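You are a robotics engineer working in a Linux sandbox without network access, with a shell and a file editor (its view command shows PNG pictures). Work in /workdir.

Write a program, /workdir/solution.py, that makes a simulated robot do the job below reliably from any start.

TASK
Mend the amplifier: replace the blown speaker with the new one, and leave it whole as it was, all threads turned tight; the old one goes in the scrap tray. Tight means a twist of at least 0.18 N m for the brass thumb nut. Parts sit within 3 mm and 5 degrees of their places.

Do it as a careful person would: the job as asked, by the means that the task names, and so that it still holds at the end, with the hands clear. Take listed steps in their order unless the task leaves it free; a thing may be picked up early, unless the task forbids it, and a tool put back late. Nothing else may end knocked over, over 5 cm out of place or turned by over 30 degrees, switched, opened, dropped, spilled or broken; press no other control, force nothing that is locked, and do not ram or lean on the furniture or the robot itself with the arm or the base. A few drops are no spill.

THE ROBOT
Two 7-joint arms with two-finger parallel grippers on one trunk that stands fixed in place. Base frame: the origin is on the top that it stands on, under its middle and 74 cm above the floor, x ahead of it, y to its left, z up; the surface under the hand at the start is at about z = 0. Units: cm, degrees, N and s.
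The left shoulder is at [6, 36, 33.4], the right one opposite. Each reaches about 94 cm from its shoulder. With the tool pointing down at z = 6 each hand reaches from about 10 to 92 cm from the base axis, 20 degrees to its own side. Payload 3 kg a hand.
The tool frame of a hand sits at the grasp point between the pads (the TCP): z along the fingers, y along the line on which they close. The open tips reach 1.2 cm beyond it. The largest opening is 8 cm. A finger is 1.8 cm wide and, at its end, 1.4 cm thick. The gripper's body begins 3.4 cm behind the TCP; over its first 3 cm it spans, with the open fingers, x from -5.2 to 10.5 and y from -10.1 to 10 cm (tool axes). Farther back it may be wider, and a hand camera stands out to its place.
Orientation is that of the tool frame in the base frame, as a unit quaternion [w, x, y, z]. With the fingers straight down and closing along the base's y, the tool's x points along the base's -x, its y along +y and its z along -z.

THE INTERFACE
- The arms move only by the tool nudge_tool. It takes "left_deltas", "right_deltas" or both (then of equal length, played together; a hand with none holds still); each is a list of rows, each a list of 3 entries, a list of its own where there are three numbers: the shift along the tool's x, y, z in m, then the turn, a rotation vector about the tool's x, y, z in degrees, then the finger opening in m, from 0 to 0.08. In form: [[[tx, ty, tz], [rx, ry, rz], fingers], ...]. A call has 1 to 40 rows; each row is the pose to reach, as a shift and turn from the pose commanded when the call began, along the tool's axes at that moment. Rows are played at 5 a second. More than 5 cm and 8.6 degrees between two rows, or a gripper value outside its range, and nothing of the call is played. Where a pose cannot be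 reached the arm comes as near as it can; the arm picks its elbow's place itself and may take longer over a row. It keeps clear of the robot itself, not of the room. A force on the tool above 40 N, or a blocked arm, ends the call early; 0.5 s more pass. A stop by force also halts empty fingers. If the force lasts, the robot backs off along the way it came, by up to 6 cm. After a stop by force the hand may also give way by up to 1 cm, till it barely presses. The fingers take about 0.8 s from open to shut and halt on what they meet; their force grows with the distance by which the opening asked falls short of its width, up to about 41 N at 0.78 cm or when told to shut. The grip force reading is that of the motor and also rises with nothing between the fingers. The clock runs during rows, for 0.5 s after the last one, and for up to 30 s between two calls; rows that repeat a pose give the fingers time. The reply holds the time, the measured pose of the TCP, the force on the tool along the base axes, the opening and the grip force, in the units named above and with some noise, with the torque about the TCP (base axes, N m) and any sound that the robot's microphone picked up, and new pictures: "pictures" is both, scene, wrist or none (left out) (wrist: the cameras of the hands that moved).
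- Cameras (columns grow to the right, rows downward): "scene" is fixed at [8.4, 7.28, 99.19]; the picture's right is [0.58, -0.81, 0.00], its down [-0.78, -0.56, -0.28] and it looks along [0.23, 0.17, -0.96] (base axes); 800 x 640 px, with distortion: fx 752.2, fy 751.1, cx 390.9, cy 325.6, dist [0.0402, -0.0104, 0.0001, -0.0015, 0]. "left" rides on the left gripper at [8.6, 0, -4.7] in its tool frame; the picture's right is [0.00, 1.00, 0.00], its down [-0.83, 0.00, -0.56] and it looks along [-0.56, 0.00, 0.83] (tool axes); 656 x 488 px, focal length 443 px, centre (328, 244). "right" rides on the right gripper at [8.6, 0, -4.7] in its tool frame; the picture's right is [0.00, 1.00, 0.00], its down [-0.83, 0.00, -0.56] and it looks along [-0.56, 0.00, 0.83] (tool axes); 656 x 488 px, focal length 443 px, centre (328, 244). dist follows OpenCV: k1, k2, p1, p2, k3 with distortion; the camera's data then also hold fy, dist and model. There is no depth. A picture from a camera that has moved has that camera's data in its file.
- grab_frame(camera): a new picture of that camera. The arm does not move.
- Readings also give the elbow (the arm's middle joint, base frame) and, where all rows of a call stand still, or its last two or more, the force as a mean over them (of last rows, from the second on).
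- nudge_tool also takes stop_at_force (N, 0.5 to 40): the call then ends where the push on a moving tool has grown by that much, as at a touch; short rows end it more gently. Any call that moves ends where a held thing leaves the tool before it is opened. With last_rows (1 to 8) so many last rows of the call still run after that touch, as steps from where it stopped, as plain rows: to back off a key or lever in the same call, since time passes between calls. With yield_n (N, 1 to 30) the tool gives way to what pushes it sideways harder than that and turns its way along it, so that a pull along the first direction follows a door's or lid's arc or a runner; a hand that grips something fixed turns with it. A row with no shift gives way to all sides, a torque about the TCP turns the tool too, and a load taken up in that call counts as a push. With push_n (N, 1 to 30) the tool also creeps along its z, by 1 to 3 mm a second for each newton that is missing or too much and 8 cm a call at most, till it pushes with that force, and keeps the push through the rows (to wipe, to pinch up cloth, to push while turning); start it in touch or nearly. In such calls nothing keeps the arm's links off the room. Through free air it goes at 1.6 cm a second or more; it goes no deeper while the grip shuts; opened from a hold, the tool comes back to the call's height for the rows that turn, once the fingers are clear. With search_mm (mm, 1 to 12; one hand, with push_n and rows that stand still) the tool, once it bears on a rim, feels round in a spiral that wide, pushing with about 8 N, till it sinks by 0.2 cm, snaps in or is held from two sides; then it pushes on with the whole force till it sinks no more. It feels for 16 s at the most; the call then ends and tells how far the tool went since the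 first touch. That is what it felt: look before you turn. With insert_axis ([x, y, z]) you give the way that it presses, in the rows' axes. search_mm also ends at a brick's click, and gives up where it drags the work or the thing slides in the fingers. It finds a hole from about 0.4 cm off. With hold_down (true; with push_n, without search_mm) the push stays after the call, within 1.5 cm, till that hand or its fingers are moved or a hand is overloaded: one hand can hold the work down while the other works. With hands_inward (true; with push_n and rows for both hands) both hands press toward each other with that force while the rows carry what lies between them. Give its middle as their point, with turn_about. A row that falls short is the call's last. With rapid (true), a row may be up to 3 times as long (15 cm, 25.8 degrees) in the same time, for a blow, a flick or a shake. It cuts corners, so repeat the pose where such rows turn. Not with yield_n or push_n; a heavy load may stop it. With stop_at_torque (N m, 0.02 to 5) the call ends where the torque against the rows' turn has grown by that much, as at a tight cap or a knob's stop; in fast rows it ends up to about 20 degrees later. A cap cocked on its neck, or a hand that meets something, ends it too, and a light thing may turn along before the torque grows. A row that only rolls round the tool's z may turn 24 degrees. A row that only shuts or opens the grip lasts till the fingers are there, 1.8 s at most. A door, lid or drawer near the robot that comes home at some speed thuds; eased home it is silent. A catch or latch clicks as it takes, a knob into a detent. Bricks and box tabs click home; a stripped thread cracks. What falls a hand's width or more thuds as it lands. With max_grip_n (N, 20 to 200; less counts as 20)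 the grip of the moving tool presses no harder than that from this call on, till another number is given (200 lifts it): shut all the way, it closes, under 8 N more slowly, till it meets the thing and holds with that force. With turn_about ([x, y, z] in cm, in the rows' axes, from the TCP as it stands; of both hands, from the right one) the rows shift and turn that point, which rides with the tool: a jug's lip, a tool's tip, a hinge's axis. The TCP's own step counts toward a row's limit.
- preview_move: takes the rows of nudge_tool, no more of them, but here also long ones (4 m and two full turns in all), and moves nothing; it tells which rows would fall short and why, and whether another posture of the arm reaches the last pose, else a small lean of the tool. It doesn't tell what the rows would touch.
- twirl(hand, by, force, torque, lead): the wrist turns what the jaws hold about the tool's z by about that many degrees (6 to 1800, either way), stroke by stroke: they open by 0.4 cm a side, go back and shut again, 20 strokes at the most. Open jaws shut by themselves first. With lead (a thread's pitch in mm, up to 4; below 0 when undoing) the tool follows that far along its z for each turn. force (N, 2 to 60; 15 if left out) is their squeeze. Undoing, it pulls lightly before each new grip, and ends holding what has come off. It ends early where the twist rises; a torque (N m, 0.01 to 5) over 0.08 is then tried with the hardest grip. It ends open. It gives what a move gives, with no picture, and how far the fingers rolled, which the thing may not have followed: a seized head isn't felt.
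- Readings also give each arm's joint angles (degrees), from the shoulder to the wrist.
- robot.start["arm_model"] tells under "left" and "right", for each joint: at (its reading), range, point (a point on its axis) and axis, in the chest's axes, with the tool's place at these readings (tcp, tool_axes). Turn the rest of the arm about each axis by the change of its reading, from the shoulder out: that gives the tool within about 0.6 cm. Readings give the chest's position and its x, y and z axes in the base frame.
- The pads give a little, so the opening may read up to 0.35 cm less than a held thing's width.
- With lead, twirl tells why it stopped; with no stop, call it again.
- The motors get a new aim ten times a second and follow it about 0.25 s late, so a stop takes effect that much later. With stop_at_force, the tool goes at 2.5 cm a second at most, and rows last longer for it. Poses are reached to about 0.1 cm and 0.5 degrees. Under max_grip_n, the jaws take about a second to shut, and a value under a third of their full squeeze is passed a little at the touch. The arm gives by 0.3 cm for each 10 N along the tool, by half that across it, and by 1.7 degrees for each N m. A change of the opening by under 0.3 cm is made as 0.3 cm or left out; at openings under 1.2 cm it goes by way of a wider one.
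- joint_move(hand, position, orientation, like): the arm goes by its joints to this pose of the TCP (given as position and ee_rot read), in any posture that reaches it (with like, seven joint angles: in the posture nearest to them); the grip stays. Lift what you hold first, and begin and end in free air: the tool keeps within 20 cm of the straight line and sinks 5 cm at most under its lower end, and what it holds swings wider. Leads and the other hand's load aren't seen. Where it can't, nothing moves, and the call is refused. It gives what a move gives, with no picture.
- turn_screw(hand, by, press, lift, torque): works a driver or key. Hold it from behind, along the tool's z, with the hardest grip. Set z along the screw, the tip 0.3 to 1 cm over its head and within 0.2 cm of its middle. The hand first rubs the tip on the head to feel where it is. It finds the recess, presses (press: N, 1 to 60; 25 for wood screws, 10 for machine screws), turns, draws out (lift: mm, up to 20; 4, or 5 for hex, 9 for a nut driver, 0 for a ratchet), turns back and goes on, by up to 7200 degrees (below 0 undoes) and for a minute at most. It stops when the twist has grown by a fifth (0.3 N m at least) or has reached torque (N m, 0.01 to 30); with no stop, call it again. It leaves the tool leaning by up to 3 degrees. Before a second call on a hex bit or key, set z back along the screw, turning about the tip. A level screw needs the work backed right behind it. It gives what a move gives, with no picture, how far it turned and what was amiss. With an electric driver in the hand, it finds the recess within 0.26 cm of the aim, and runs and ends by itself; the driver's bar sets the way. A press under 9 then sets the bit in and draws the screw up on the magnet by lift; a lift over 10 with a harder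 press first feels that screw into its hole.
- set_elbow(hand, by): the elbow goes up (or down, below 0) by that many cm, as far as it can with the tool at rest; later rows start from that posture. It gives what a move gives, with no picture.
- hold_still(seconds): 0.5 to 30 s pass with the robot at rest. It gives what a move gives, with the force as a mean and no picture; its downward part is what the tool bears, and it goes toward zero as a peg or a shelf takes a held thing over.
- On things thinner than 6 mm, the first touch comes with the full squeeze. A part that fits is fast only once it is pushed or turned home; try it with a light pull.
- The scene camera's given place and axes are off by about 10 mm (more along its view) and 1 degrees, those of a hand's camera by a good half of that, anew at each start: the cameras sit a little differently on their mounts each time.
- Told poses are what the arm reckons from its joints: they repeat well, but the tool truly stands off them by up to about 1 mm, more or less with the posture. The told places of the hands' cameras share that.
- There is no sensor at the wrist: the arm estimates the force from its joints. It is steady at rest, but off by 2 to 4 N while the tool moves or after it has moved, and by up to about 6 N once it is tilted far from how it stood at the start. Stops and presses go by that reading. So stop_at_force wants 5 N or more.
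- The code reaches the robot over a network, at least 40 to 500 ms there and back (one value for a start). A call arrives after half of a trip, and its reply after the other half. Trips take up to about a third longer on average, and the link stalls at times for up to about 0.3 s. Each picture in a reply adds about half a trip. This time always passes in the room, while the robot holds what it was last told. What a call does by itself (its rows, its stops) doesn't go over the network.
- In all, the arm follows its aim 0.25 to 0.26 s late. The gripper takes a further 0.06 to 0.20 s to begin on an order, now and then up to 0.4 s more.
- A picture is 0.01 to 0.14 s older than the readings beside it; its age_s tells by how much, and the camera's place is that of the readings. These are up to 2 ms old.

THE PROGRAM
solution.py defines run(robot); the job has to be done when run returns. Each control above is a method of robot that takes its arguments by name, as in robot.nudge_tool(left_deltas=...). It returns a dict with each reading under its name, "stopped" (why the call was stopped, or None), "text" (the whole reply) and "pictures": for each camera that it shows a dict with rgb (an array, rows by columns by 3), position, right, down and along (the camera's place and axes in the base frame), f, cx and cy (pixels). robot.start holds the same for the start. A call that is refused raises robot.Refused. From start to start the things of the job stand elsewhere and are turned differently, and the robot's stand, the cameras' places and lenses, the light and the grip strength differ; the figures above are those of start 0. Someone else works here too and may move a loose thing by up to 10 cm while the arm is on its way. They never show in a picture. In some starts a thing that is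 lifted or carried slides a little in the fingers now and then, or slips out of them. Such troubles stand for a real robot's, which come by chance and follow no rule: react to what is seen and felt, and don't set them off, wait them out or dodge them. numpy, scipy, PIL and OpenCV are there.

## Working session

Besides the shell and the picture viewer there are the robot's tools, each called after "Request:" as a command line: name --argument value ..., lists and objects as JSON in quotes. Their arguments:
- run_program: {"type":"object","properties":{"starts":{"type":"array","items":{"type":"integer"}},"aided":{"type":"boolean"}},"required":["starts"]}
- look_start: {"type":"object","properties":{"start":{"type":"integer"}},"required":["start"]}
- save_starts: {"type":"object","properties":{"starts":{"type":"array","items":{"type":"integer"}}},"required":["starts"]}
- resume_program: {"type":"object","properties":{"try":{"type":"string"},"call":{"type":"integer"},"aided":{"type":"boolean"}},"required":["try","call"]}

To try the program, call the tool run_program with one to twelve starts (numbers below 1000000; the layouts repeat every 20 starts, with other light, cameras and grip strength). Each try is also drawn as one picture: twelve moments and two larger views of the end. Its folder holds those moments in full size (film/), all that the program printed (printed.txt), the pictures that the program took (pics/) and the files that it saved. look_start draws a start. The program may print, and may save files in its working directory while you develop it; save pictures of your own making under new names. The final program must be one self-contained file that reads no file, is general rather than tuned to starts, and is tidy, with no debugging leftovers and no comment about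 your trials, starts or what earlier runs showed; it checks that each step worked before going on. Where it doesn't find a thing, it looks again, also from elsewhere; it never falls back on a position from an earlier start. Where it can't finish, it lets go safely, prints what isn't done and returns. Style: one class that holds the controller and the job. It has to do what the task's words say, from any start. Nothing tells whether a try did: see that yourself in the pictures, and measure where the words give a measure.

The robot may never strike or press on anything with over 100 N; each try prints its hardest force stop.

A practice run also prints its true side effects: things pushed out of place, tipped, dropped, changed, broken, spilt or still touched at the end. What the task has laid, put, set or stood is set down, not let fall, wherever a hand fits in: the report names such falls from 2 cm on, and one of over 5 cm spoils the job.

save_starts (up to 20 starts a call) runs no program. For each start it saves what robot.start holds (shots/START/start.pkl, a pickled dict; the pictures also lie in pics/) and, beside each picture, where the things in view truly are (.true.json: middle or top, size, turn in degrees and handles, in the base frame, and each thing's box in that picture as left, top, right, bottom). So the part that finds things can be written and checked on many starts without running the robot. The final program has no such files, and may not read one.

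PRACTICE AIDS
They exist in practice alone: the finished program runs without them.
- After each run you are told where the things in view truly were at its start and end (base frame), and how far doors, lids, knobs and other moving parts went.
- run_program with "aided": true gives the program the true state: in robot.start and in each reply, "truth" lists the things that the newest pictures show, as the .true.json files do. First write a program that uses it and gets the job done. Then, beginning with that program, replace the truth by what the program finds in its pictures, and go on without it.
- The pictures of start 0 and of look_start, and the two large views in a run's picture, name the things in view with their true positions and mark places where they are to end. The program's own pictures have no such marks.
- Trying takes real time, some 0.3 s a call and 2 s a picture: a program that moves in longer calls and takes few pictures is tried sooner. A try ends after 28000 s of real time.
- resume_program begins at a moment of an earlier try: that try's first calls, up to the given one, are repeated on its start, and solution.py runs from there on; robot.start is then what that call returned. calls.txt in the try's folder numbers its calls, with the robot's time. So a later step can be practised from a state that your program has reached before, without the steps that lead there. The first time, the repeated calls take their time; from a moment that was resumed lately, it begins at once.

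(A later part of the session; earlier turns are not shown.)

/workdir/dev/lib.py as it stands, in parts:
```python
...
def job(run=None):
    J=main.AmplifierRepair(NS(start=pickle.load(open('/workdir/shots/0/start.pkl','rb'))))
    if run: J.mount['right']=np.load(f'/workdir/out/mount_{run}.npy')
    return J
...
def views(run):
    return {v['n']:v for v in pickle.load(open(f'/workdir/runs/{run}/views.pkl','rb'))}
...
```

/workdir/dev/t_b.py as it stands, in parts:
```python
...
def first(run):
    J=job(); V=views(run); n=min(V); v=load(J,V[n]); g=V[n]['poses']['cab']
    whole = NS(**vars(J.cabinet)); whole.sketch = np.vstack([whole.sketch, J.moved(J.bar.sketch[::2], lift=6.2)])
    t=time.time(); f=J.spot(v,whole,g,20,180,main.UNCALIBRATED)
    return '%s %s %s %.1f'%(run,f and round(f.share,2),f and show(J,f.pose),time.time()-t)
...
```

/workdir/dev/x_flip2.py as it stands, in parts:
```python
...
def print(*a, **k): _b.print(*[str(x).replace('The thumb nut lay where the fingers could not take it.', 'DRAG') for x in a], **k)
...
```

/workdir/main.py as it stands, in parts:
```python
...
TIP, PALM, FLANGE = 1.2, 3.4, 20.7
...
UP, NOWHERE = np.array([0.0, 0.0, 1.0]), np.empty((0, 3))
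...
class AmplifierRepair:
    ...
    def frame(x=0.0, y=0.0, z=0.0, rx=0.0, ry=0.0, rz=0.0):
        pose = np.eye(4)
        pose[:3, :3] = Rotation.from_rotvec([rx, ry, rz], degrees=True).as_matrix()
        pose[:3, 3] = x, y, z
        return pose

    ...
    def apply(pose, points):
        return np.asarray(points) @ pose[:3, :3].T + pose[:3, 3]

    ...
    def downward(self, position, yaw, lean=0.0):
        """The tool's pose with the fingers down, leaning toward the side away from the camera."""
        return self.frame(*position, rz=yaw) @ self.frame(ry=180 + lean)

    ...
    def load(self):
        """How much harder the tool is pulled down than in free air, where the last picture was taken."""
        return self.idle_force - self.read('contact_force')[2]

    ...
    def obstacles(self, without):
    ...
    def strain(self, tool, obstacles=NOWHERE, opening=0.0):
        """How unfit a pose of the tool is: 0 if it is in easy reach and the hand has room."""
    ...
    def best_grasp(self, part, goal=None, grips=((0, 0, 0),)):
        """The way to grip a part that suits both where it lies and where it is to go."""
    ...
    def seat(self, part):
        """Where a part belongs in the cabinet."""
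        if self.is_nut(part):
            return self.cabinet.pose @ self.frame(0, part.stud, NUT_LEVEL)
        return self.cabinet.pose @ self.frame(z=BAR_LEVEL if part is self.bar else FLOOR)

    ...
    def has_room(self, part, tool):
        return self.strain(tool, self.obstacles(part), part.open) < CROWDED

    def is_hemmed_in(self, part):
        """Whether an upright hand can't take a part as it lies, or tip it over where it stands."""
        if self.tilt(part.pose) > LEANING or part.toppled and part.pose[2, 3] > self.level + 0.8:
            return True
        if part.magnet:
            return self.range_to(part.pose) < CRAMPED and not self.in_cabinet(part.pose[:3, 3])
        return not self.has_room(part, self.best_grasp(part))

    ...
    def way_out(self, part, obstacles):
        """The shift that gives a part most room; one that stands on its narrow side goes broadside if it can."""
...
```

View /workdir/runs/050_start117/film.png

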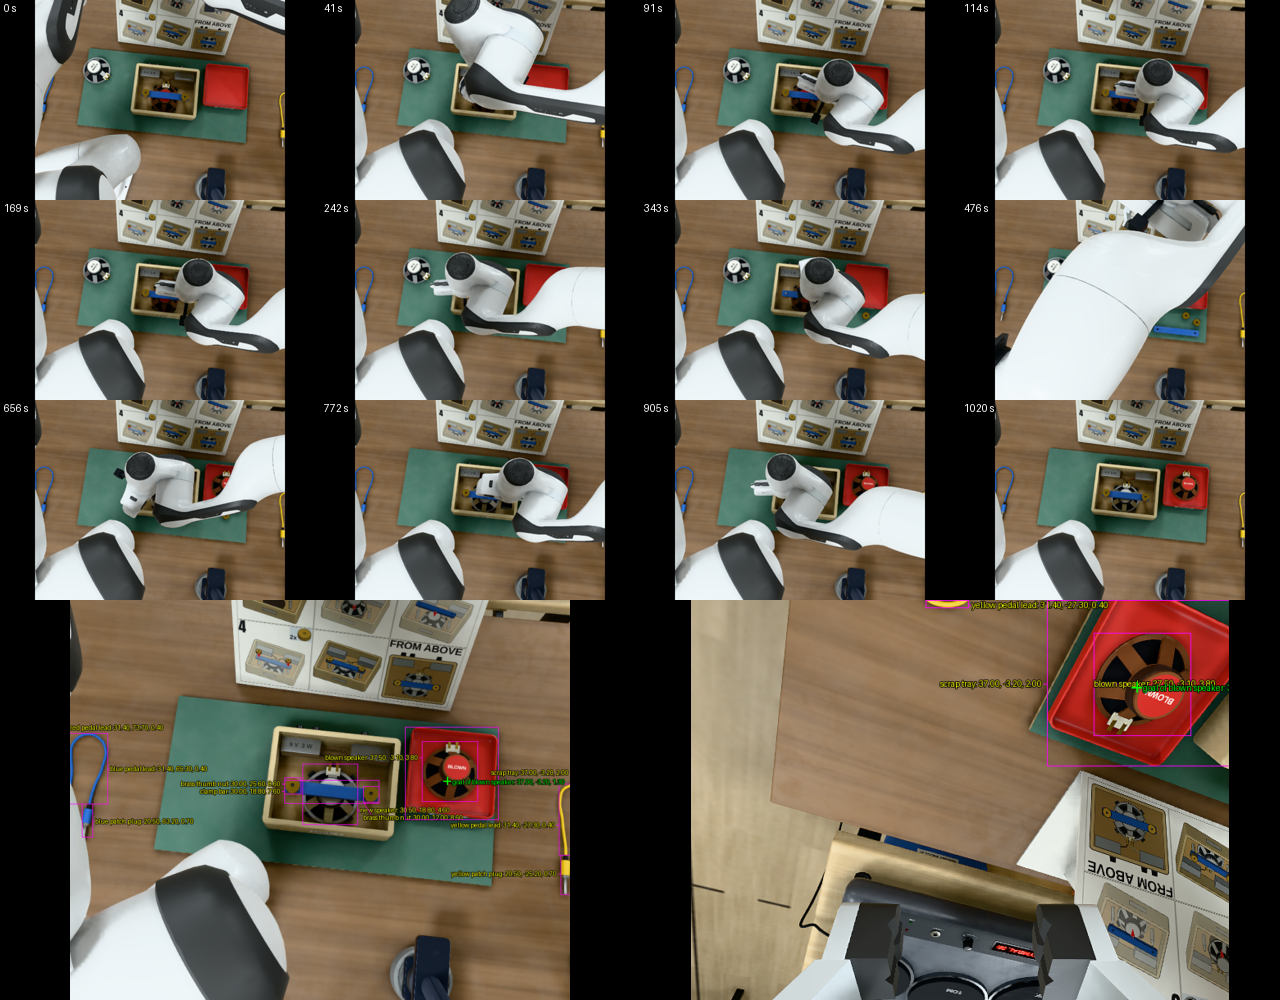

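```bash
cd /workdir; ls runs/050_start117 runs/050_start117/film; head -5 runs/050_start117/calls.txt | cut -c1-250; grep -n -i "stop" runs/050_start117/calls.txt | grep -v "stop_at" | head | cut -c1-250
```

```text
runs/050_start117:
calls.txt
film
film.png
pics
printed.txt
solution.py

runs/050_start117/film:
00_0s.png
01_41s.png
02_91s.png
03_114s.png
04_169s.png
05_242s.png
06_343s.png
07_476s.png
08_656s.png
09_772s.png
10_905s.png
11_1020s.png
1 1.2 s nudge_tool
2 3.6 s nudge_tool
3 4.6 s nudge_tool
4 6.6 s joint_move
5 8.2 s nudge_tool
```

```bash
cd /workdir; cat dev/after_torque.py; ls runs | grep 047; python - <<'EOF'
import re,glob,ast
for d in sorted(glob.glob('runs/047_start*'))[:10]:
    step=None; last=None; out=[]
    for l in open(d+'/log.txt'):
        m=re.match(r'\s+# STEP (\w+) (\d+)',l)
        if m: step=m.group(1)+m.group(2)
        m=re.match(r'\s+# cab True \[([^\]]*)\]\[([^\]]*)\]',l)
        if m:
            p=[float(x) for x in m.group(1).split()]; 
            if last is None: first=p
            last=p
            if not out or out[-1][0]!=step: out.append([step,None])
            out[-1][1]='%.2f,%.2f'%(p[0]-first[0],p[1]-first[1])
    print(d[9:],' '.join('%s:%s'%(re.sub(r'\d','',a)[:7],b) for a,b in out))
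    print('    twists',[l.split()[2][:5] for l in open(d+'/log.txt') if '# twist' in l])
EOF
```

```text
def _after(job):
    for nut in job.nuts[:0]: pass
047_start54
047_start55
047_start56
047_start57
047_start58
047_start59
047_start60
047_start61
047_start62
047_start63
start54 take_of:0.00,0.00 take_of:-0.20,-0.10 fit_par:0.00,-0.19 fit_par:-0.16,-0.17 fit_nut:-0.31,-0.17 fit_nut:-0.08,-0.20 tighten:-0.11,-0.25 tighten:-0.27,-0.33 tighten:-0.13,-0.29 tighten:-0.31,-0.35 inspect:-0.22,-0.28
    twists ['0.32', '0.0', '0.44', '0.410', '0.42']
start55 take_of:0.00,0.00 take_of:0.01,-0.08 fit_par:0.03,-0.09 fit_par:0.00,-0.13 fit_nut:-0.08,-0.12 fit_nut:-0.14,-0.12 tighten:-0.02,-0.12 tighten:-0.01,-0.15 tighten:-0.04,-0.18 tighten:-0.05,-0.23 inspect:-0.04,-0.21
    twists ['0.0', '0.410', '0.0', '0.0', '0.0', '0.0', '0.0', '0.38', '0.28', '0.37']
start56 take_of:0.00,0.00 take_of:-0.11,-0.08 fit_par:-0.10,-0.07 fit_par:-0.07,-0.09 fit_nut:-0.25,-0.09 fit_nut:-0.13,-0.14 tighten:-0.10,-0.16 tighten:-0.22,-0.23 tighten:-0.11,-0.18 tighten:-0.20,-0.18 inspect:-0.16,-0.19
    twists ['0.430', '0.0', '0.449', '0.34', '0.25']
start57 take_of:0.00,0.00 take_of:0.01,-0.07 fit_par:-0.03,0.15 fit_par:-0.03,-0.12 fit_nut:-0.04,-0.04 fit_nut:-0.05,-0.07 tighten:0.00,-0.08 tighten:0.04,-0.16 tighten:0.03,-0.14 tighten:0.03,-0.14 inspect:0.06,-0.09
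    twists ['0.32', '0.39', '0.39', '0.48']
start58 take_of:0.00,0.00 take_of:-0.11,-0.05 fit_par:-0.05,-0.19 fit_par:-0.11,-0.09 fit_nut:-0.19,-0.09 fit_nut:-0.01,-0.08 tighten:-0.05,-0.13 tighten:-0.14,-0.16 tighten:-0.04,-0.15 tighten:-0.14,-0.17 inspect:-0.09,-0.15
    twists ['0.0', '0.0', '0.37', '0.0', '0.0', '0.440', '0.37', '0.47']
start59 take_of:0.00,0.00 take_of:-0.14,-0.07 fit_par:-0.10,-0.09 fit_par:-0.16,-0.05 fit_nut:-0.48,-0.09 fit_nut:-0.07,-0.17 tighten:-0.13,-0.16 tighten:-0.65,-0.16 tighten:-0.31,-0.14 tighten:-0.36,-0.23 inspect:-0.54,-0.07
    twists ['0.0', '0.0', '0.0', '0.329', '0.0', '0.0', '0.0', '0.0', '0.0', '0.37', '0.34', '0.47']
start60 take_of:0.00,0.00 take_of:-0.05,-0.06 fit_par:-0.07,-0.10 fit_par:-0.03,-0.09 fit_nut:-0.11,-0.11 fit_nut:-0.13,-0.13 tighten:-0.08,-0.11 tighten:-0.07,-0.15 tighten:-0.09,-0.13 tighten:-0.09,-0.17 inspect:-0.11,-0.11
    twists ['0.42', '0.329', '0.39', '0.269']
start61 take_of:0.00,0.00 take_of:-0.02,-0.08 fit_par:-0.06,0.04 fit_par:-0.04,-0.16 fit_nut:0.04,-0.16 fit_nut:-0.03,-0.17 tighten:-0.03,-0.17 tighten:-0.01,-0.26 tighten:-0.07,-0.30 tighten:-0.04,-0.37 inspect:-0.13,-0.29
    twists ['0.439', '0.0', '0.53', '0.39', '0.49']
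start62 take_of:0.00,0.00 take_of:0.09,-0.06 fit_par:0.01,-0.07 fit_par:0.00,-0.10 fit_nut:0.03,-0.12 fit_nut:-0.13,-0.15 tighten:-0.09,-0.24 tighten:-0.04,-0.28 tighten:-0.10,-0.27 tighten:-0.04,-0.30 inspect:-0.10,-0.30
    twists ['0.37', '0.0', '0.490', '0.350', '0.34']
start63 take_of:0.00,0.00 take_of:0.00,-0.06 fit_par:-0.11,0.06 fit_par:0.01,-0.13 fit_nut:-0.04,-0.10 fit_nut:-0.06,-0.10 tighten:-0.03,-0.13 tighten:0.05,-0.18 tighten:0.03,-0.15 tighten:0.05,-0.19 inspect:0.02,-0.15
    twists ['0.0', '0.5', '0.0', '0.43', '0.45', '0.410']
```

Request:
run_program --starts '[120,121,122,123,124,125,126,127,128,129]'

```text
start 120: the program ran to its end; ended at 914 s after 423 calls; force stops 0; side effects: none; picture: runs/051_start120/film.png
truly, at the start (base frame, cm): new speaker middle [39.3, 47.1, 3.4], turned -1.0 degrees; clamp bar middle [30.0, 19.0, 7.6], turned -90.0 degrees; brass thumb nut middle [30.0, 25.8, 8.6], turned -90.0 degrees; brass thumb nut middle [30.0, 12.2, 8.6], turned -90.0 degrees; blown speaker middle [30.4, 19.0, 4.6], turned -90.0 degrees; scrap tray top [37.0, -3.2, 1.3], turned -90.0 degrees; speaker change leaflet middle [59.5, 20.1, 13.3], turned -90.0 degrees; scrap tray middle [37.0, -3.2, 2.0], turned -90.0 degrees; practice amplifier cabinet middle [32.6, 19.0, 4.9], turned -90.0 degrees; amplifier work board middle [32.0, 19.0, 0.5], turned -90.0 degrees; blue pedal lead middle [31.4, 65.3, 0.4]
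truly, at the end (base frame, cm): new speaker middle [30.4, 19.1, 4.6], turned -90.0 degrees; clamp bar middle [29.8, 19.1, 7.6], turned -90.0 degrees; brass thumb nut middle [29.9, 25.8, 8.6], turned -121.0 degrees; brass thumb nut middle [29.9, 12.2, 8.6], turned -13.0 degrees; blown speaker middle [37.4, -3.3, 3.8], turned -130.0 degrees; scrap tray top [37.0, -3.2, 1.3], turned -90.0 degrees; yellow pedal lead middle [31.4, -27.3, 0.4]; blue pedal lead middle [31.4, 65.3, 0.4]; green pedal lead middle [31.4, -35.7, 0.4]; red pedal lead middle [31.4, 73.7, 0.4]; yellow patch plug middle [20.5, -25.2, 0.7], turned -90.0 degrees; scrap tray middle [37.0, -3.2, 2.0], turned -90.0 degrees; yellow patch plug middle [20.5, -29.4, 0.7], turned -90.0 degrees; green patch plug middle [20.5, -33.6, 0.7], turned -90.0 degrees
The new speaker slipped out of the fingers.
The amplifier is mended.

start 121: the program ran to its end; ended at 951 s after 465 calls; force stops 0; side effects: none; picture: runs/051_start121/film.png
truly, at the start (base frame, cm): new speaker middle [26.7, 39.3, 3.4], turned 155.0 degrees; clamp bar middle [30.0, 19.0, 7.6], turned -90.0 degrees; brass thumb nut middle [30.0, 25.8, 8.6], turned -90.0 degrees; brass thumb nut middle [30.0, 12.2, 8.6], turned -90.0 degrees; blown speaker middle [30.4, 19.0, 4.6], turned -90.0 degrees; scrap tray top [37.0, -3.2, 1.3], turned -90.0 degrees; speaker change leaflet middle [60.9, 12.7, 13.3], turned -88.0 degrees; blue pedal lead middle [31.4, 65.3, 0.4]; drum pad set volume knob middle [81.1, -7.0, 8.4], turned to 0.0 degrees (shut 0.0, open 270.0); red pedal lead middle [31.4, 73.7, 0.4]; scrap tray middle [37.0, -3.2, 2.0], turned -90.0 degrees; drum pad set power switch middle [80.6, -22.0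, 9.0], turned to -0.0 degrees (shut 0.0, open 36.0)
truly, at the end (base frame, cm): new speaker middle [30.4, 18.9, 4.6], turned -90.0 degrees; clamp bar middle [30.0, 18.9, 7.6], turned -90.0 degrees; brass thumb nut middle [30.0, 25.6, 8.6], turned -146.0 degrees; brass thumb nut middle [30.0, 12.0, 8.6], turned 10.0 degrees; blown speaker middle [37.4, -3.3, 3.8], turned -120.0 degrees; scrap tray top [37.0, -3.2, 1.3], turned -90.0 degrees; yellow pedal lead middle [31.4, -27.3, 0.4]; green pedal lead middle [31.4, -35.7, 0.4]; yellow patch plug middle [20.5, -25.2, 0.7], turned -90.0 degrees; scrap tray middle [37.0, -3.2, 2.0], turned -90.0 degrees; yellow patch plug middle [20.5, -29.4, 0.7], turned -90.0 degrees; green patch plug middle [20.5, -33.6, 0.7], turned -90.0 degrees; green patch plug middle [20.5, -37.8, 0.7], turned -90.0 degrees
truly, parts that move: drum pad set volume knob turns from 0 (shut) to 270 (open) degrees: 0 at the start, 0 to 0 on the way, 0 at the end; drum pad set power switch turns from 0 (shut) to 36 (open) degrees: -0 at the start, -0 to -0 on the way, -0 at the end
The clamp bar slipped out of the fingers.
The arm could not go down.
The arm could not go down.
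The blown speaker slipped out of the fingers.
The amplifier is mended.

start 122: the program ran to its end; ended at 879 s after 436 calls; force stops 0; side effects: none; picture: runs/051_start122/film.png
truly, at the start (base frame, cm): new speaker middle [33.7, 50.0, 3.4], turned -79.0 degrees; clamp bar middle [30.0, 19.0, 7.6], turned -90.0 degrees; brass thumb nut middle [30.0, 25.8, 8.6], turned -90.0 degrees; brass thumb nut middle [30.0, 12.2, 8.6], turned -90.0 degrees; blown speaker middle [30.4, 19.0, 4.6], turned -90.0 degrees; scrap tray top [37.0, -3.2, 1.3], turned -90.0 degrees; speaker change leaflet middle [60.4, 19.4, 13.3], turned -90.0 degrees; practice amplifier cabinet middle [32.7, 19.0, 4.9], turned -90.0 degrees; scrap tray middle [37.0, -3.2, 2.0], turned -90.0 degrees; amplifier work board middle [32.0, 19.0, 0.5], turned -90.0 degrees; snare pad middle [95.0, 12.0, 8.5], slid to -0.0 (shut 0.0, open 0.3)
truly, at the end (base frame, cm): new speaker middle [30.7, 18.7, 4.6], turned -90.0 degrees; clamp bar middle [30.2, 18.7, 7.6], turned -90.0 degrees; brass thumb nut middle [30.2, 25.5, 8.6], turned -120.0 degrees; brass thumb nut middle [30.2, 11.9, 8.6], turned 9.0 degrees; blown speaker middle [37.6, -3.5, 3.8], turned -131.0 degrees; scrap tray top [37.1, -3.2, 1.3], turned -90.0 degrees; yellow pedal lead middle [31.4, -27.3, 0.4]; blue pedal lead middle [31.4, 65.3, 0.4]; yellow patch plug middle [20.5, -25.2, 0.7], turned -90.0 degrees; scrap tray middle [37.1, -3.2, 2.0], turned -90.0 degrees
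truly, parts that move: snare pad slides from 0 (shut) to 3 (open) mm: -0 at the start, -0 to -0 on the way, -0 at the end
The nut has slid in the fingers.
The amplifier is mended.

start 123: the program ran to its end; ended at 940 s after 394 calls; force stops 0; side effects: none; picture: runs/051_start123/film.png
truly, at the start (base frame, cm): new speaker middle [39.3, 43.8, 3.4], turned -96.0 degrees; clamp bar middle [30.0, 19.0, 7.6], turned -90.0 degrees; brass thumb nut middle [30.0, 25.8, 8.6], turned -90.0 degrees; brass thumb nut middle [30.0, 12.2, 8.6], turned -90.0 degrees; blown speaker middle [30.4, 19.0, 4.6], turned -90.0 degrees; scrap tray top [37.0, -3.2, 1.3], turned -90.0 degrees; speaker change leaflet middle [60.9, 18.6, 13.3], turned -89.0 degrees; scrap tray middle [37.0, -3.2, 2.0], turned -90.0 degrees; blue pedal lead middle [31.4, 65.3, 0.4]; practice amplifier cabinet middle [32.7, 19.0, 4.9], turned -90.0 degrees; snare pad middle [95.0, 12.0, 8.5], slid to -0.0 (shut 0.0, open 0.3); red pedal lead middle [31.4, 73.7, 0.4]; blue patch plug middle [20.5, 63.2, 0.7], turned -90.0 degrees; amplifier work board middle [32.0, 19.0, 0.5], turned -90.0 degrees; drum pad set middle [93.0, -3.0, 4.8], turned -90.0 degrees; blue patch plug middle [20.5, 67.4, 0.7], turned -90.0 degrees
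truly, at the end (base frame, cm): new speaker middle [30.4, 18.8, 4.6], turned -90.0 degrees; clamp bar middle [29.9, 18.7, 7.6], turned -90.0 degrees; brass thumb nut middle [29.9, 25.5, 8.6], turned -121.0 degrees; brass thumb nut middle [30.0, 11.9, 8.6], turned 10.0 degrees; blown speaker middle [37.4, -3.5, 3.8], turned -131.0 degrees; scrap tray top [37.0, -3.2, 1.3], turned -90.0 degrees; yellow pedal lead middle [31.4, -27.3, 0.4]; blue pedal lead middle [31.4, 65.3, 0.4]; green pedal lead middle [31.4, -35.7, 0.4]; red pedal lead middle [31.4, 73.7, 0.4]; blue patch plug middle [20.5, 63.2, 0.7], turned -90.0 degrees; yellow patch plug middle [20.5, -25.2, 0.7], turned -90.0 degrees; scrap tray middle [37.0, -3.2, 2.0], turned -90.0 degrees; blue patch plug middle [20.5, 67.4, 0.7], turned -90.0 degrees; red patch plug middle [20.5, 71.6, 0.7], turned -90.0 degrees; red patch plug middle [20.5, 75.8, 0.7], turned -90.0 degrees
truly, parts that move: snare pad slides from 0 (shut) to 3 (open) mm: -0 at the start, -0 to -0 on the way, -0 at the end
The amplifier is mended.

start 124: the program ran to its end; ended at 908 s after 411 calls; force stops 2, the hardest at 40 N; side effects: none; picture: runs/051_start124/film.png
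truly, at the start (base frame, cm): new speaker middle [28.9, 44.7, 3.4], turned -159.0 degrees; clamp bar middle [30.0, 19.0, 7.6], turned -90.0 degrees; brass thumb nut middle [30.0, 25.8, 8.6], turned -90.0 degrees; brass thumb nut middle [30.0, 12.2, 8.6], turned -90.0 degrees; blown speaker middle [30.4, 19.0, 4.6], turned -90.0 degrees; scrap tray top [37.0, -3.2, 1.3], turned -90.0 degrees; speaker change leaflet middle [60.3, 6.8, 13.3], turned -90.0 degrees; blue pedal lead middle [31.4, 65.3, 0.4]; red pedal lead middle [31.4, 73.7, 0.4]; practice amplifier cabinet middle [32.7, 19.0, 4.9], turned -90.0 degrees; scrap tray middle [37.0, -3.2, 2.0], turned -90.0 degrees; amplifier work board middle [32.0, 19.0, 0.5], turned -90.0 degrees
truly, at the end (base frame, cm): new speaker middle [30.1, 18.8, 4.6], turned -90.0 degrees; clamp bar middle [29.7, 18.8, 7.6], turned -90.0 degrees; brass thumb nut middle [29.7, 25.5, 8.6], turned -126.0 degrees; brass thumb nut middle [29.7, 11.9, 8.6], turned 7.0 degrees; blown speaker middle [37.4, -3.4, 3.8], turned -120.0 degrees; scrap tray top [37.0, -3.2, 1.3], turned -90.0 degrees; yellow pedal lead middle [31.4, -27.3, 0.4]; blue pedal lead middle [31.4, 65.3, 0.4]; red pedal lead middle [31.4, 73.7, 0.4]; scrap tray middle [37.0, -3.2, 2.0], turned -90.0 degrees
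The fingers missed the thumb nut.
The thumb nut slipped out of the fingers.
The amplifier is mended.

start 125: the program ran to its end; ended at 898 s after 450 calls; force stops 0; side effects: none; picture: runs/051_start125/film.png
truly, at the start (base frame, cm): new speaker middle [28.2, 42.5, 3.4], turned 151.0 degrees; clamp bar middle [30.0, 19.0, 7.6], turned -90.0 degrees; brass thumb nut middle [30.0, 25.8, 8.6], turned -90.0 degrees; brass thumb nut middle [30.0, 12.2, 8.6], turned -90.0 degrees; blown speaker middle [30.4, 19.0, 4.6], turned -90.0 degrees; scrap tray top [37.0, -3.2, 1.3], turned -90.0 degrees; speaker change leaflet middle [60.2, 22.3, 13.3], turned -88.0 degrees; scrap tray middle [37.0, -3.2, 2.0], turned -90.0 degrees; practice amplifier cabinet middle [32.7, 19.0, 4.9], turned -90.0 degrees; blue pedal lead middle [31.4, 65.3, 0.4]; drum pad set volume knob middle [81.1, -7.0, 8.4], turned to 0.0 degrees (shut 0.0, open 270.0); amplifier work board middle [32.0, 19.0, 0.5], turned -90.0 degrees; blue patch plug middle [20.5, 63.2, 0.7], turned -90.0 degrees; red pedal lead middle [31.4, 73.7, 0.4]; drum pad set power switch middle [80.6, -22.0, 9.0], turned to -0.0 degrees (shut 0.0, open 36.0)
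truly, at the end (base frame, cm): new speaker middle [30.4, 18.9, 4.6], turned -90.0 degrees; clamp bar middle [29.9, 18.9, 7.6], turned -90.0 degrees; brass thumb nut middle [30.0, 25.7, 8.6], turned -142.0 degrees; brass thumb nut middle [29.9, 12.1, 8.6], turned -6.0 degrees; blown speaker middle [37.4, -3.5, 3.8], turned -130.0 degrees; scrap tray top [37.0, -3.2, 1.3], turned -90.0 degrees; yellow pedal lead middle [31.4, -27.3, 0.4]; yellow patch plug middle [20.5, -25.2, 0.7], turned -90.0 degrees; scrap tray middle [37.0, -3.2, 2.0], turned -90.0 degrees
truly, parts that move: drum pad set volume knob turns from 0 (shut) to 270 (open) degrees: 0 at the start, 0 to 0 on the way, 0 at the end; drum pad set power switch turns from 0 (shut) to 36 (open) degrees: -0 at the start, -0 to -0 on the way, -0 at the end
The amplifier is mended.

start 126: the program ran to its end; ended at 983 s after 454 calls; force stops 0; side effects: none; picture: runs/051_start126/film.png
truly, at the start (base frame, cm): new speaker middle [30.8, 42.3, 3.4], turned 146.0 degrees; clamp bar middle [30.0, 19.0, 7.6], turned -90.0 degrees; brass thumb nut middle [30.0, 25.8, 8.6], turned -90.0 degrees; brass thumb nut middle [30.0, 12.2, 8.6], turned -90.0 degrees; blown speaker middle [30.4, 19.0, 4.6], turned -90.0 degrees; scrap tray top [37.0, -3.2, 1.3], turned -90.0 degrees; speaker change leaflet middle [59.3, 18.5, 13.3], turned -89.0 degrees; scrap tray middle [37.0, -3.2, 2.0], turned -90.0 degrees; practice amplifier cabinet middle [32.6, 19.0, 4.9], turned -90.0 degrees; blue pedal lead middle [31.4, 65.3, 0.4]; amplifier work board middle [32.0, 19.0, 0.5], turned -90.0 degrees; blue patch plug middle [20.5, 63.2, 0.7], turned -90.0 degrees; red pedal lead middle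 [31.4, 73.7, 0.4]
truly, at the end (base frame, cm): new speaker middle [30.3, 19.0, 4.6], turned -90.0 degrees; clamp bar middle [29.8, 19.0, 7.6], turned -90.0 degrees; brass thumb nut middle [29.9, 25.8, 8.6], turned -121.0 degrees; brass thumb nut middle [29.9, 12.2, 8.6], turned -3.0 degrees; blown speaker middle [37.3, -3.3, 3.8], turned -130.0 degrees; scrap tray top [37.0, -3.2, 1.3], turned -90.0 degrees; yellow pedal lead middle [31.4, -27.3, 0.4]; blue pedal lead middle [31.4, 65.3, 0.4]; red pedal lead middle [31.4, 73.7, 0.4]; yellow patch plug middle [20.5, -25.2, 0.7], turned -90.0 degrees; scrap tray middle [37.0, -3.2, 2.0], turned -90.0 degrees; yellow patch plug middle [20.5, -29.4, 0.7], turned -90.0 degrees; green patch plug middle [20.5, -33.6, 0.7], turned -90.0 degrees
The new speaker slipped out of the fingers.
The new speaker slipped out of the fingers.
The thumb nut slipped out of the fingers.
The amplifier is mended.

start 127: the program ran to its end; ended at 381 s after 159 calls; force stops 0; side effects: none; picture: runs/051_start127/film.png
truly, at the start (base frame, cm): new speaker middle [36.3, 45.4, 3.4], turned 180.0 degrees; clamp bar middle [30.0, 19.0, 7.6], turned -90.0 degrees; brass thumb nut middle [30.0, 25.8, 8.6], turned -90.0 degrees; brass thumb nut middle [30.0, 12.2, 8.6], turned -90.0 degrees; blown speaker middle [30.4, 19.0, 4.6], turned -90.0 degrees; scrap tray top [37.0, -3.2, 1.3], turned -90.0 degrees; speaker change leaflet middle [60.5, 20.7, 13.3], turned -93.0 degrees; drum pad set volume knob middle [81.1, -7.0, 8.4], turned to 0.0 degrees (shut 0.0, open 270.0); scrap tray middle [37.0, -3.2, 2.0], turned -90.0 degrees; blue pedal lead middle [31.4, 65.3, 0.4]; drum pad set power switch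 middle [80.6, -22.0, 9.0], turned to -0.0 degrees (shut 0.0, open 36.0); practice amplifier cabinet middle [32.7, 19.0, 4.9], turned -90.0 degrees; blue patch plug middle [20.5, 63.2, 0.7], turned -90.0 degrees; drum pad set middle [93.0, -3.0, 4.8], turned -90.0 degrees; snare pad middle [95.0, 12.0, 8.5], slid to -0.0 (shut 0.0, open 0.3)
truly, at the end (base frame, cm): new speaker middle [36.3, 45.4, 3.4], turned 180.0 degrees; clamp bar middle [30.0, 19.0, 7.6], turned -90.0 degrees; brass thumb nut middle [29.3, 9.8, 2.7], turned 127.0 degrees; brass thumb nut middle [26.0, -4.1, 1.5], turned -169.0 degrees; blown speaker middle [30.4, 18.9, 4.6], turned -90.0 degrees; scrap tray top [37.0, -3.2, 1.3], turned -90.0 degrees; blue pedal lead middle [31.4, 65.3, 0.4]; yellow pedal lead middle [31.4, -27.3, 0.4]; red pedal lead middle [31.4, 73.7, 0.4]; blue patch plug middle [20.5, 63.2, 0.7], turned -90.0 degrees; yellow patch plug middle [20.5, -25.2, 0.7], turned -90.0 degrees; scrap tray middle [37.0, -3.2, 2.0], turned -90.0 degrees; blue patch plug middle [20.5, 67.4, 0.7], turned -90.0 degrees; yellow patch plug middle [20.5, -29.4, 0.7], turned -90.0 degrees
truly, parts that move: drum pad set volume knob turns from 0 (shut) to 270 (open) degrees: 0 at the start, 0 to 0 on the way, 0 at the end; drum pad set power switch turns from 0 (shut) to 36 (open) degrees: -0 at the start, -0 to -0 on the way, -0 at the end; snare pad slides from 0 (shut) to 3 (open) mm: -0 at the start, -0 to -0 on the way, -0 at the end
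The thumb nut slipped out of the fingers.
Stopped: the thumb nut lies in the cabinet where the hand cannot reach it. Not done: take off the second nut; take off the clamp bar; take out the blown speaker; fit the new speaker; fit the clamp bar; fit the second nut; fit the first nut; tighten the first nut; tighten the second nut; check the first nut; check the second nut; look over the amplifier; see that the blown speaker is in the tray.

start 128: the program ran to its end; ended at 928 s after 426 calls; force stops 0; side effects: none; picture: runs/051_start128/film.png
truly, at the start (base frame, cm): new speaker middle [41.7, 40.9, 3.4], turned -175.0 degrees; clamp bar middle [30.0, 19.0, 7.6], turned -90.0 degrees; brass thumb nut middle [30.0, 25.8, 8.6], turned -90.0 degrees; brass thumb nut middle [30.0, 12.2, 8.6], turned -90.0 degrees; blown speaker middle [30.4, 19.0, 4.6], turned -90.0 degrees; scrap tray top [37.0, -3.2, 1.3], turned -90.0 degrees; speaker change leaflet middle [60.2, 20.4, 13.3], turned -90.0 degrees; blue pedal lead middle [31.4, 65.3, 0.4]; practice amplifier cabinet middle [32.6, 19.0, 4.9], turned -90.0 degrees; scrap tray middle [37.0, -3.2, 2.0], turned -90.0 degrees; red pedal lead middle [31.4, 73.7, 0.4]; amplifier work board middle [32.0, 19.0, 0.5], turned -90.0 degrees
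truly, at the end (base frame, cm): new speaker middle [30.3, 18.8, 4.6], turned -90.0 degrees; clamp bar middle [30.0, 18.8, 7.6], turned -90.0 degrees; brass thumb nut middle [29.9, 25.6, 8.6], turned -145.0 degrees; brass thumb nut middle [30.0, 12.0, 8.6], turned -11.0 degrees; blown speaker middle [37.5, -3.5, 3.8], turned -121.0 degrees; scrap tray top [37.0, -3.2, 1.3], turned -90.0 degrees; yellow pedal lead middle [31.4, -27.3, 0.4]; green pedal lead middle [31.4, -35.7, 0.4]; yellow patch plug middle [20.5, -25.2, 0.7], turned -90.0 degrees; scrap tray middle [37.0, -3.2, 2.0], turned -90.0 degrees; yellow patch plug middle [20.5, -29.4, 0.7], turned -90.0 degrees; green patch plug middle [20.5, -33.6, 0.7], turned -90.0 degrees; green patch plug middle [20.5, -37.8, 0.7], turned -90.0 degrees
The amplifier is mended.

start 129: the program ran to its end; ended at 1097 s after 625 calls; force stops 0; side effects: none; picture: runs/051_start129/film.png
truly, at the start (base frame, cm): new speaker middle [41.6, 47.3, 3.4], turned -98.0 degrees; clamp bar middle [30.0, 19.0, 7.6], turned -90.0 degrees; brass thumb nut middle [30.0, 25.8, 8.6], turned -90.0 degrees; brass thumb nut middle [30.0, 12.2, 8.6], turned -90.0 degrees; blown speaker middle [30.4, 19.0, 4.6], turned -90.0 degrees; scrap tray top [37.0, -3.2, 1.3], turned -90.0 degrees; speaker change leaflet middle [59.7, 20.3, 13.3], turned -89.0 degrees; practice amplifier cabinet middle [32.6, 19.0, 4.9], turned -90.0 degrees; amplifier work board middle [32.0, 19.0, 0.5], turned -90.0 degrees; blue pedal lead middle [31.4, 65.3, 0.4]; scrap tray middle [37.0, -3.2, 2.0], turned -90.0 degrees
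truly, at the end (base frame, cm): new speaker middle [30.4, 18.9, 4.6], turned -90.0 degrees; clamp bar middle [30.0, 18.9, 7.6], turned -90.0 degrees; brass thumb nut middle [30.0, 25.7, 8.6], turned -107.0 degrees; brass thumb nut middle [30.0, 12.1, 8.6], turned -5.0 degrees; blown speaker middle [37.5, -3.3, 3.8], turned -120.0 degrees; scrap tray top [37.0, -3.2, 1.3], turned -90.0 degrees; yellow pedal lead middle [31.4, -27.3, 0.4]; blue pedal lead middle [31.4, 65.3, 0.4]; green pedal lead middle [31.4, -35.7, 0.4]; yellow patch plug middle [20.5, -25.2, 0.7], turned -90.0 degrees; scrap tray middle [37.0, -3.2, 2.0], turned -90.0 degrees; yellow patch plug middle [20.5, -29.4, 0.7], turned -90.0 degrees; green patch plug middle [20.5, -33.6, 0.7], turned -90.0 degrees
The new speaker slipped out of the fingers.
The amplifier is mended.
```

```bash
cd /workdir; cmp main.py solution.py && echo same; cat runs/051_start127/printed.txt; tail -14 runs/051_start127/calls.txt; ls runs/051_start127/pics | tail -12; cat dev/x_nutdrop.py
```

```text
same
The thumb nut slipped out of the fingers.
Stopped: the thumb nut lies in the cabinet where the hand cannot reach it. Not done: take off the second nut; take off the clamp bar; take out the blown speaker; fit the new speaker; fit the clamp bar; fit the second nut; fit the first nut; tighten the first nut; tighten the second nut; check the first nut; check the second nut; look over the amplifier; see that the blown speaker is in the tray.
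146 343.3 s nudge_tool
147 344.1 s nudge_tool
148 352.8 s nudge_tool
149 353.6 s nudge_tool
150 359.5 s nudge_tool
151 360.2 s nudge_tool
152 365.1 s nudge_tool
153 365.9 s nudge_tool
154 368.3 s nudge_tool
155 369.1 s nudge_tool
156 373.9 s nudge_tool
157 375.2 s nudge_tool
158 380.0 s nudge_tool
159 381.4 s joint_move
176_right.json
176_right.png
178_right.json
178_right.png
180_right.json
180_right.png
183_right.json
183_right.png
185_right.json
185_right.png
187_right.json
187_right.png

def _mend(s):
    s.attempt(s.survey); s.attempt(s.plan_places)
    rng = np.random.default_rng(int(s.robot.start['right_position'][0] * 100))
    try:
        s.attempt(s.take_off_nut, s.nuts[0])
        nut = s.nuts[1]
        s._next = (nut, int(rng.integers(1, 5)))
        s.attempt(s.take_off_nut, nut)
        for k in range(8):
            nut = s.nuts[k % 2]
            s.attempt(s.pick, nut, s.seat(nut))
            s.line_up(nut, 3.5)
            s._count = int(rng.integers(0, 9 if k % 2 else 5))
            if k in (0, 3): s._count = 0; s.attempt(lambda: s.held and s.jaws(nut.squeeze))
            s.attempt(s.put_aside, nut)
            print('   back', s.robot.n, _tr(s, 'nut'))
    except RuntimeError as e: print(e); s.let_go()
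    s.rest()
_Dev.mend = _mend
```

View /workdir/runs/051_start127/film.png

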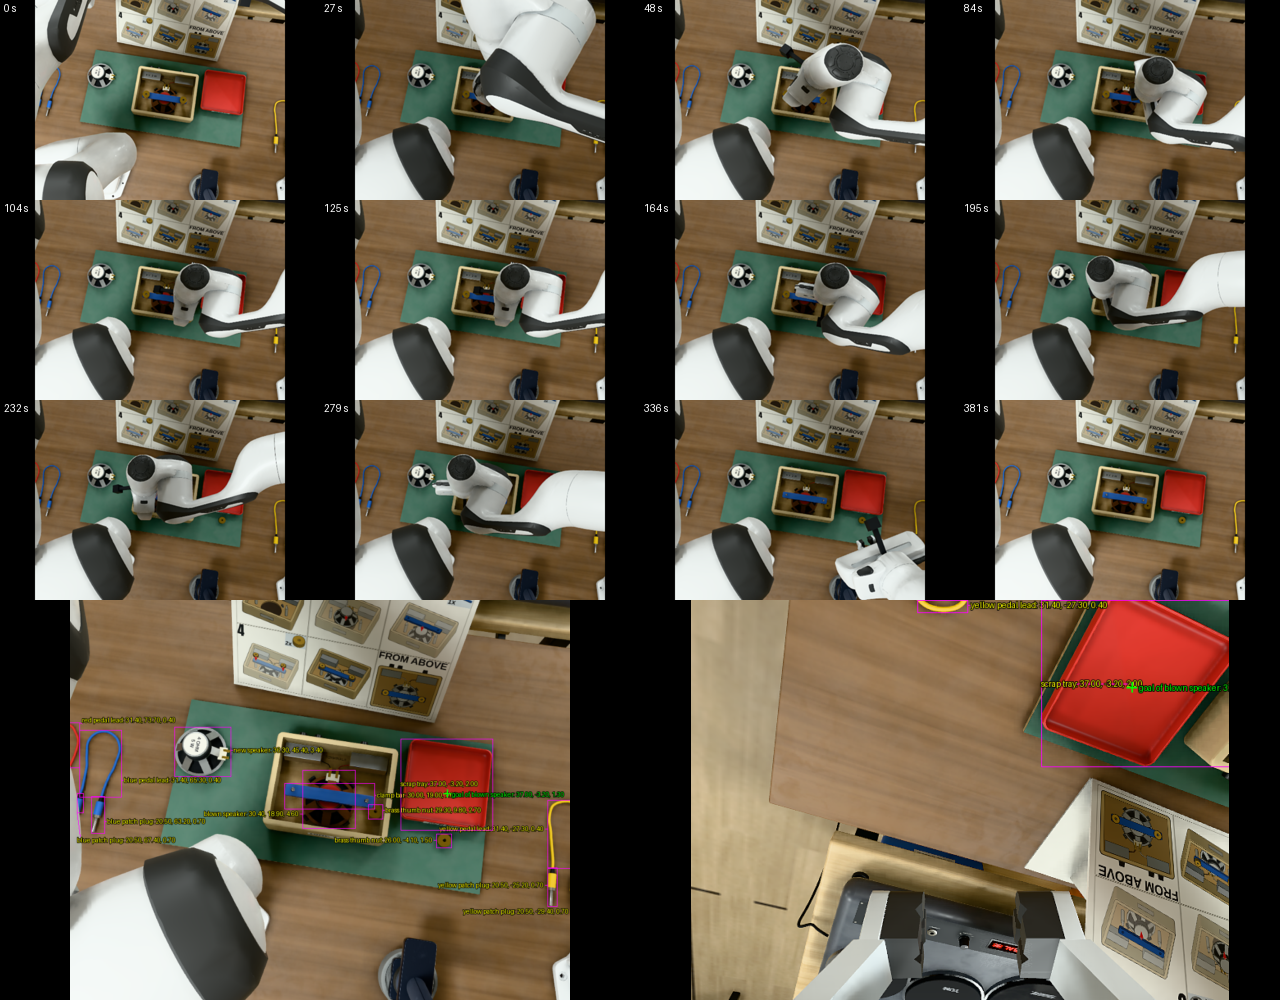

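```bash
cd /workdir/dev; cat > t_map2.py <<'EOF'
from lib import *
from main import *
from multiprocessing import Pool
V=views('047_start54'); d=V[sorted(V)[12]]
def one(a):
    case,x,y=a
    J=job(); load(J,d); J.held=None; J.front=47
    J.cabinet.pose=J.frame(30,19,0.9); J.levels['right']=0.9
    J.bar.pose=J.seat(J.bar) if case==0 else J.frame(20,-2,0.9)
    J.old.pose=J.seat(J.old) if case<2 else J.frame(37,-3,1.3)
    J.new.pose=J.frame(36,45,0.9)
    J.nuts[0].pose=J.frame(26,-4,0.9); n=J.nuts[1]; n.place=J.frame(24,-8,0.9); n.pose=J.frame(30+x,19+y,2.1)
    if case<2 and np.hypot(x,y)<6.45 or np.hypot(x,abs(y)-6.8)<1.6: return '  .'
    if not J.is_hemmed_in(n): return '  G'
    if J.has_room(n,J.best_grasp(n,None,n.awkward_grips)): return '  g'
    ob=J.obstacles(n); shift=J.frame(*J.way_out(n,ob)); top=J.apply(n.pose,(1.2+TIP)*UP); span=np.linspace(-1,1,7)
    c=min(8*a**2+2*b**2+J.strain(t,ob)+J.strain(shift@t,ob) for yaw,a,b in product(range(0,360,15),span,span) for t in [J.downward(top,yaw)@J.frame(a,1.6*b)])
    return '%3d'%c
xs=np.arange(5.4,-4.7,-1); ys=np.arange(-9.1,-0.9,1)
with Pool(8) as p:
    R=[p.map(one,[(c,x,y) for x in xs for y in ys]) for c in range(3)]
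print('x   ',' |'.join(''.join('%3d'%y for y in ys) for c in range(3)))
for i,x in enumerate(xs): print('%4.1f'%x,' |'.join(''.join(R[c][i*len(ys):(i+1)*len(ys)]) for c in range(3)))
EOF
nproc; time python t_map2.py; cat x_drag.py | head -40
```

```text
2
x     -9 -8 -7 -6 -5 -4 -3 -2 -1 | -9 -8 -7 -6 -5 -4 -3 -2 -1 | -9 -8 -7 -6 -5 -4 -3 -2 -1
 5.4  14  9  9  7 12  7  .  .  . | 12  9  9 10  9  7  .  .  . | 12  9  8  7  4  g  g  g  g
 4.4  21 16  6  7  g  .  .  .  . | 13 16  5  7  g  .  .  .  . | 13 12  8  5  g  g  g  g  g
 3.4  27 19  9 11  .  .  .  .  . | 19 15  5  7  .  .  .  .  . | 19 13 17  6  g  g  g  g  g
 2.4  33 27 19 21  .  .  .  .  . | 22 22 12  7  .  .  .  .  . | 22 16 10  6  8  g  g  g  g
 1.4  39 33  .  .  .  .  .  .  . | 28 20  .  .  .  .  .  .  . | 28 22  .  .  9  4  g  g  g
 0.4  41  .  .  .  .  .  .  .  . | 17  .  .  .  .  .  .  .  . | 17  .  .  . 15 13  g  g  g
-0.6  42  .  .  .  .  .  .  .  . | 20  .  .  .  .  .  .  .  . | 20  .  .  . 16 17  g  g  g
-1.6  36 38 33  .  .  .  .  .  . | 19 22 19  .  .  .  .  .  . | 19 25 17 12  8 12  g  g  g
-2.6  35 28 20 20  .  .  .  .  . | 24 26 17 17  .  .  .  .  . | 20 20 18  8 14  g  g  g  g
-3.6  31 29 19 29  .  .  .  .  . | 22 23 18 27  .  .  .  .  . | 21 21 19  9  6  g  g  g  g
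-4.6  27 23 24 26 24  .  .  .  . | 27 23 21 19 17  .  .  .  . | 23 21 20 10  8  8  6  7  7

def _nut(s):
    s.snapshot()
    return [(t['centre'], t['tilt']) for t in s.reading['truth'] if t['name'].startswith('brass') and t['centre'][2] < 5]
def _mend(s):
    st = _pk.load(open('/workdir/shots/2/start.pkl', 'rb'))
    s.robot.start = dict(s.robot.start, arm_model=st['arm_model']); s.robot.start['chest position'] = st['chest position']
    s.cabinet.pose = s.frame(30, 19, 0.9)
    s.opening['right'] = 0.0
    for lean, push, off in ((0, 4, 0), (0, 8, 0), (0, 4, 0.6), (-12, 4, 0)):
        p = _nut(s); print('before', p)
        x, y, _ = p[0][0]
        tool = s.downward((x - 0.5, y - off, 0.9 + 1.2 + 1.2), 90, lean)
        s.travel(s.raised(tool, 3))
        s.feel(s.raised(tool, 0.8), 8)
        print('short', s.feel(tool, 5, 0.4))
        d = s.tool()[:3, :3].T @ (-1.5, -0.7, 0)
        s.play([(d * k / 8, (0, 0, 0), 0.0) for k in range(9)], push_n=push)
        print(s.read('position'), s.read('contact_force'))
        s.move(s.raised(s.tool(), 6))
    print('end', _nut(s))
_Dev.mend = _mend
real	2m25.397s
user	4m35.043s
sys	0m2.424s
```

```bash
cd /workdir; python - <<'EOF'
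import cv2,glob,numpy as np
fs=sorted(glob.glob('runs/051_start127/pics/*_right.png'))[-4:]
print(fs)
ims=[cv2.imread(f) for f in fs]
cv2.imwrite('out/a.jpg',np.vstack([np.hstack(ims[:2]),np.hstack(ims[2:])]),[1,90])
EOF
```

```text
['runs/051_start127/pics/180_right.png', 'runs/051_start127/pics/183_right.png', 'runs/051_start127/pics/185_right.png', 'runs/051_start127/pics/187_right.png']
```

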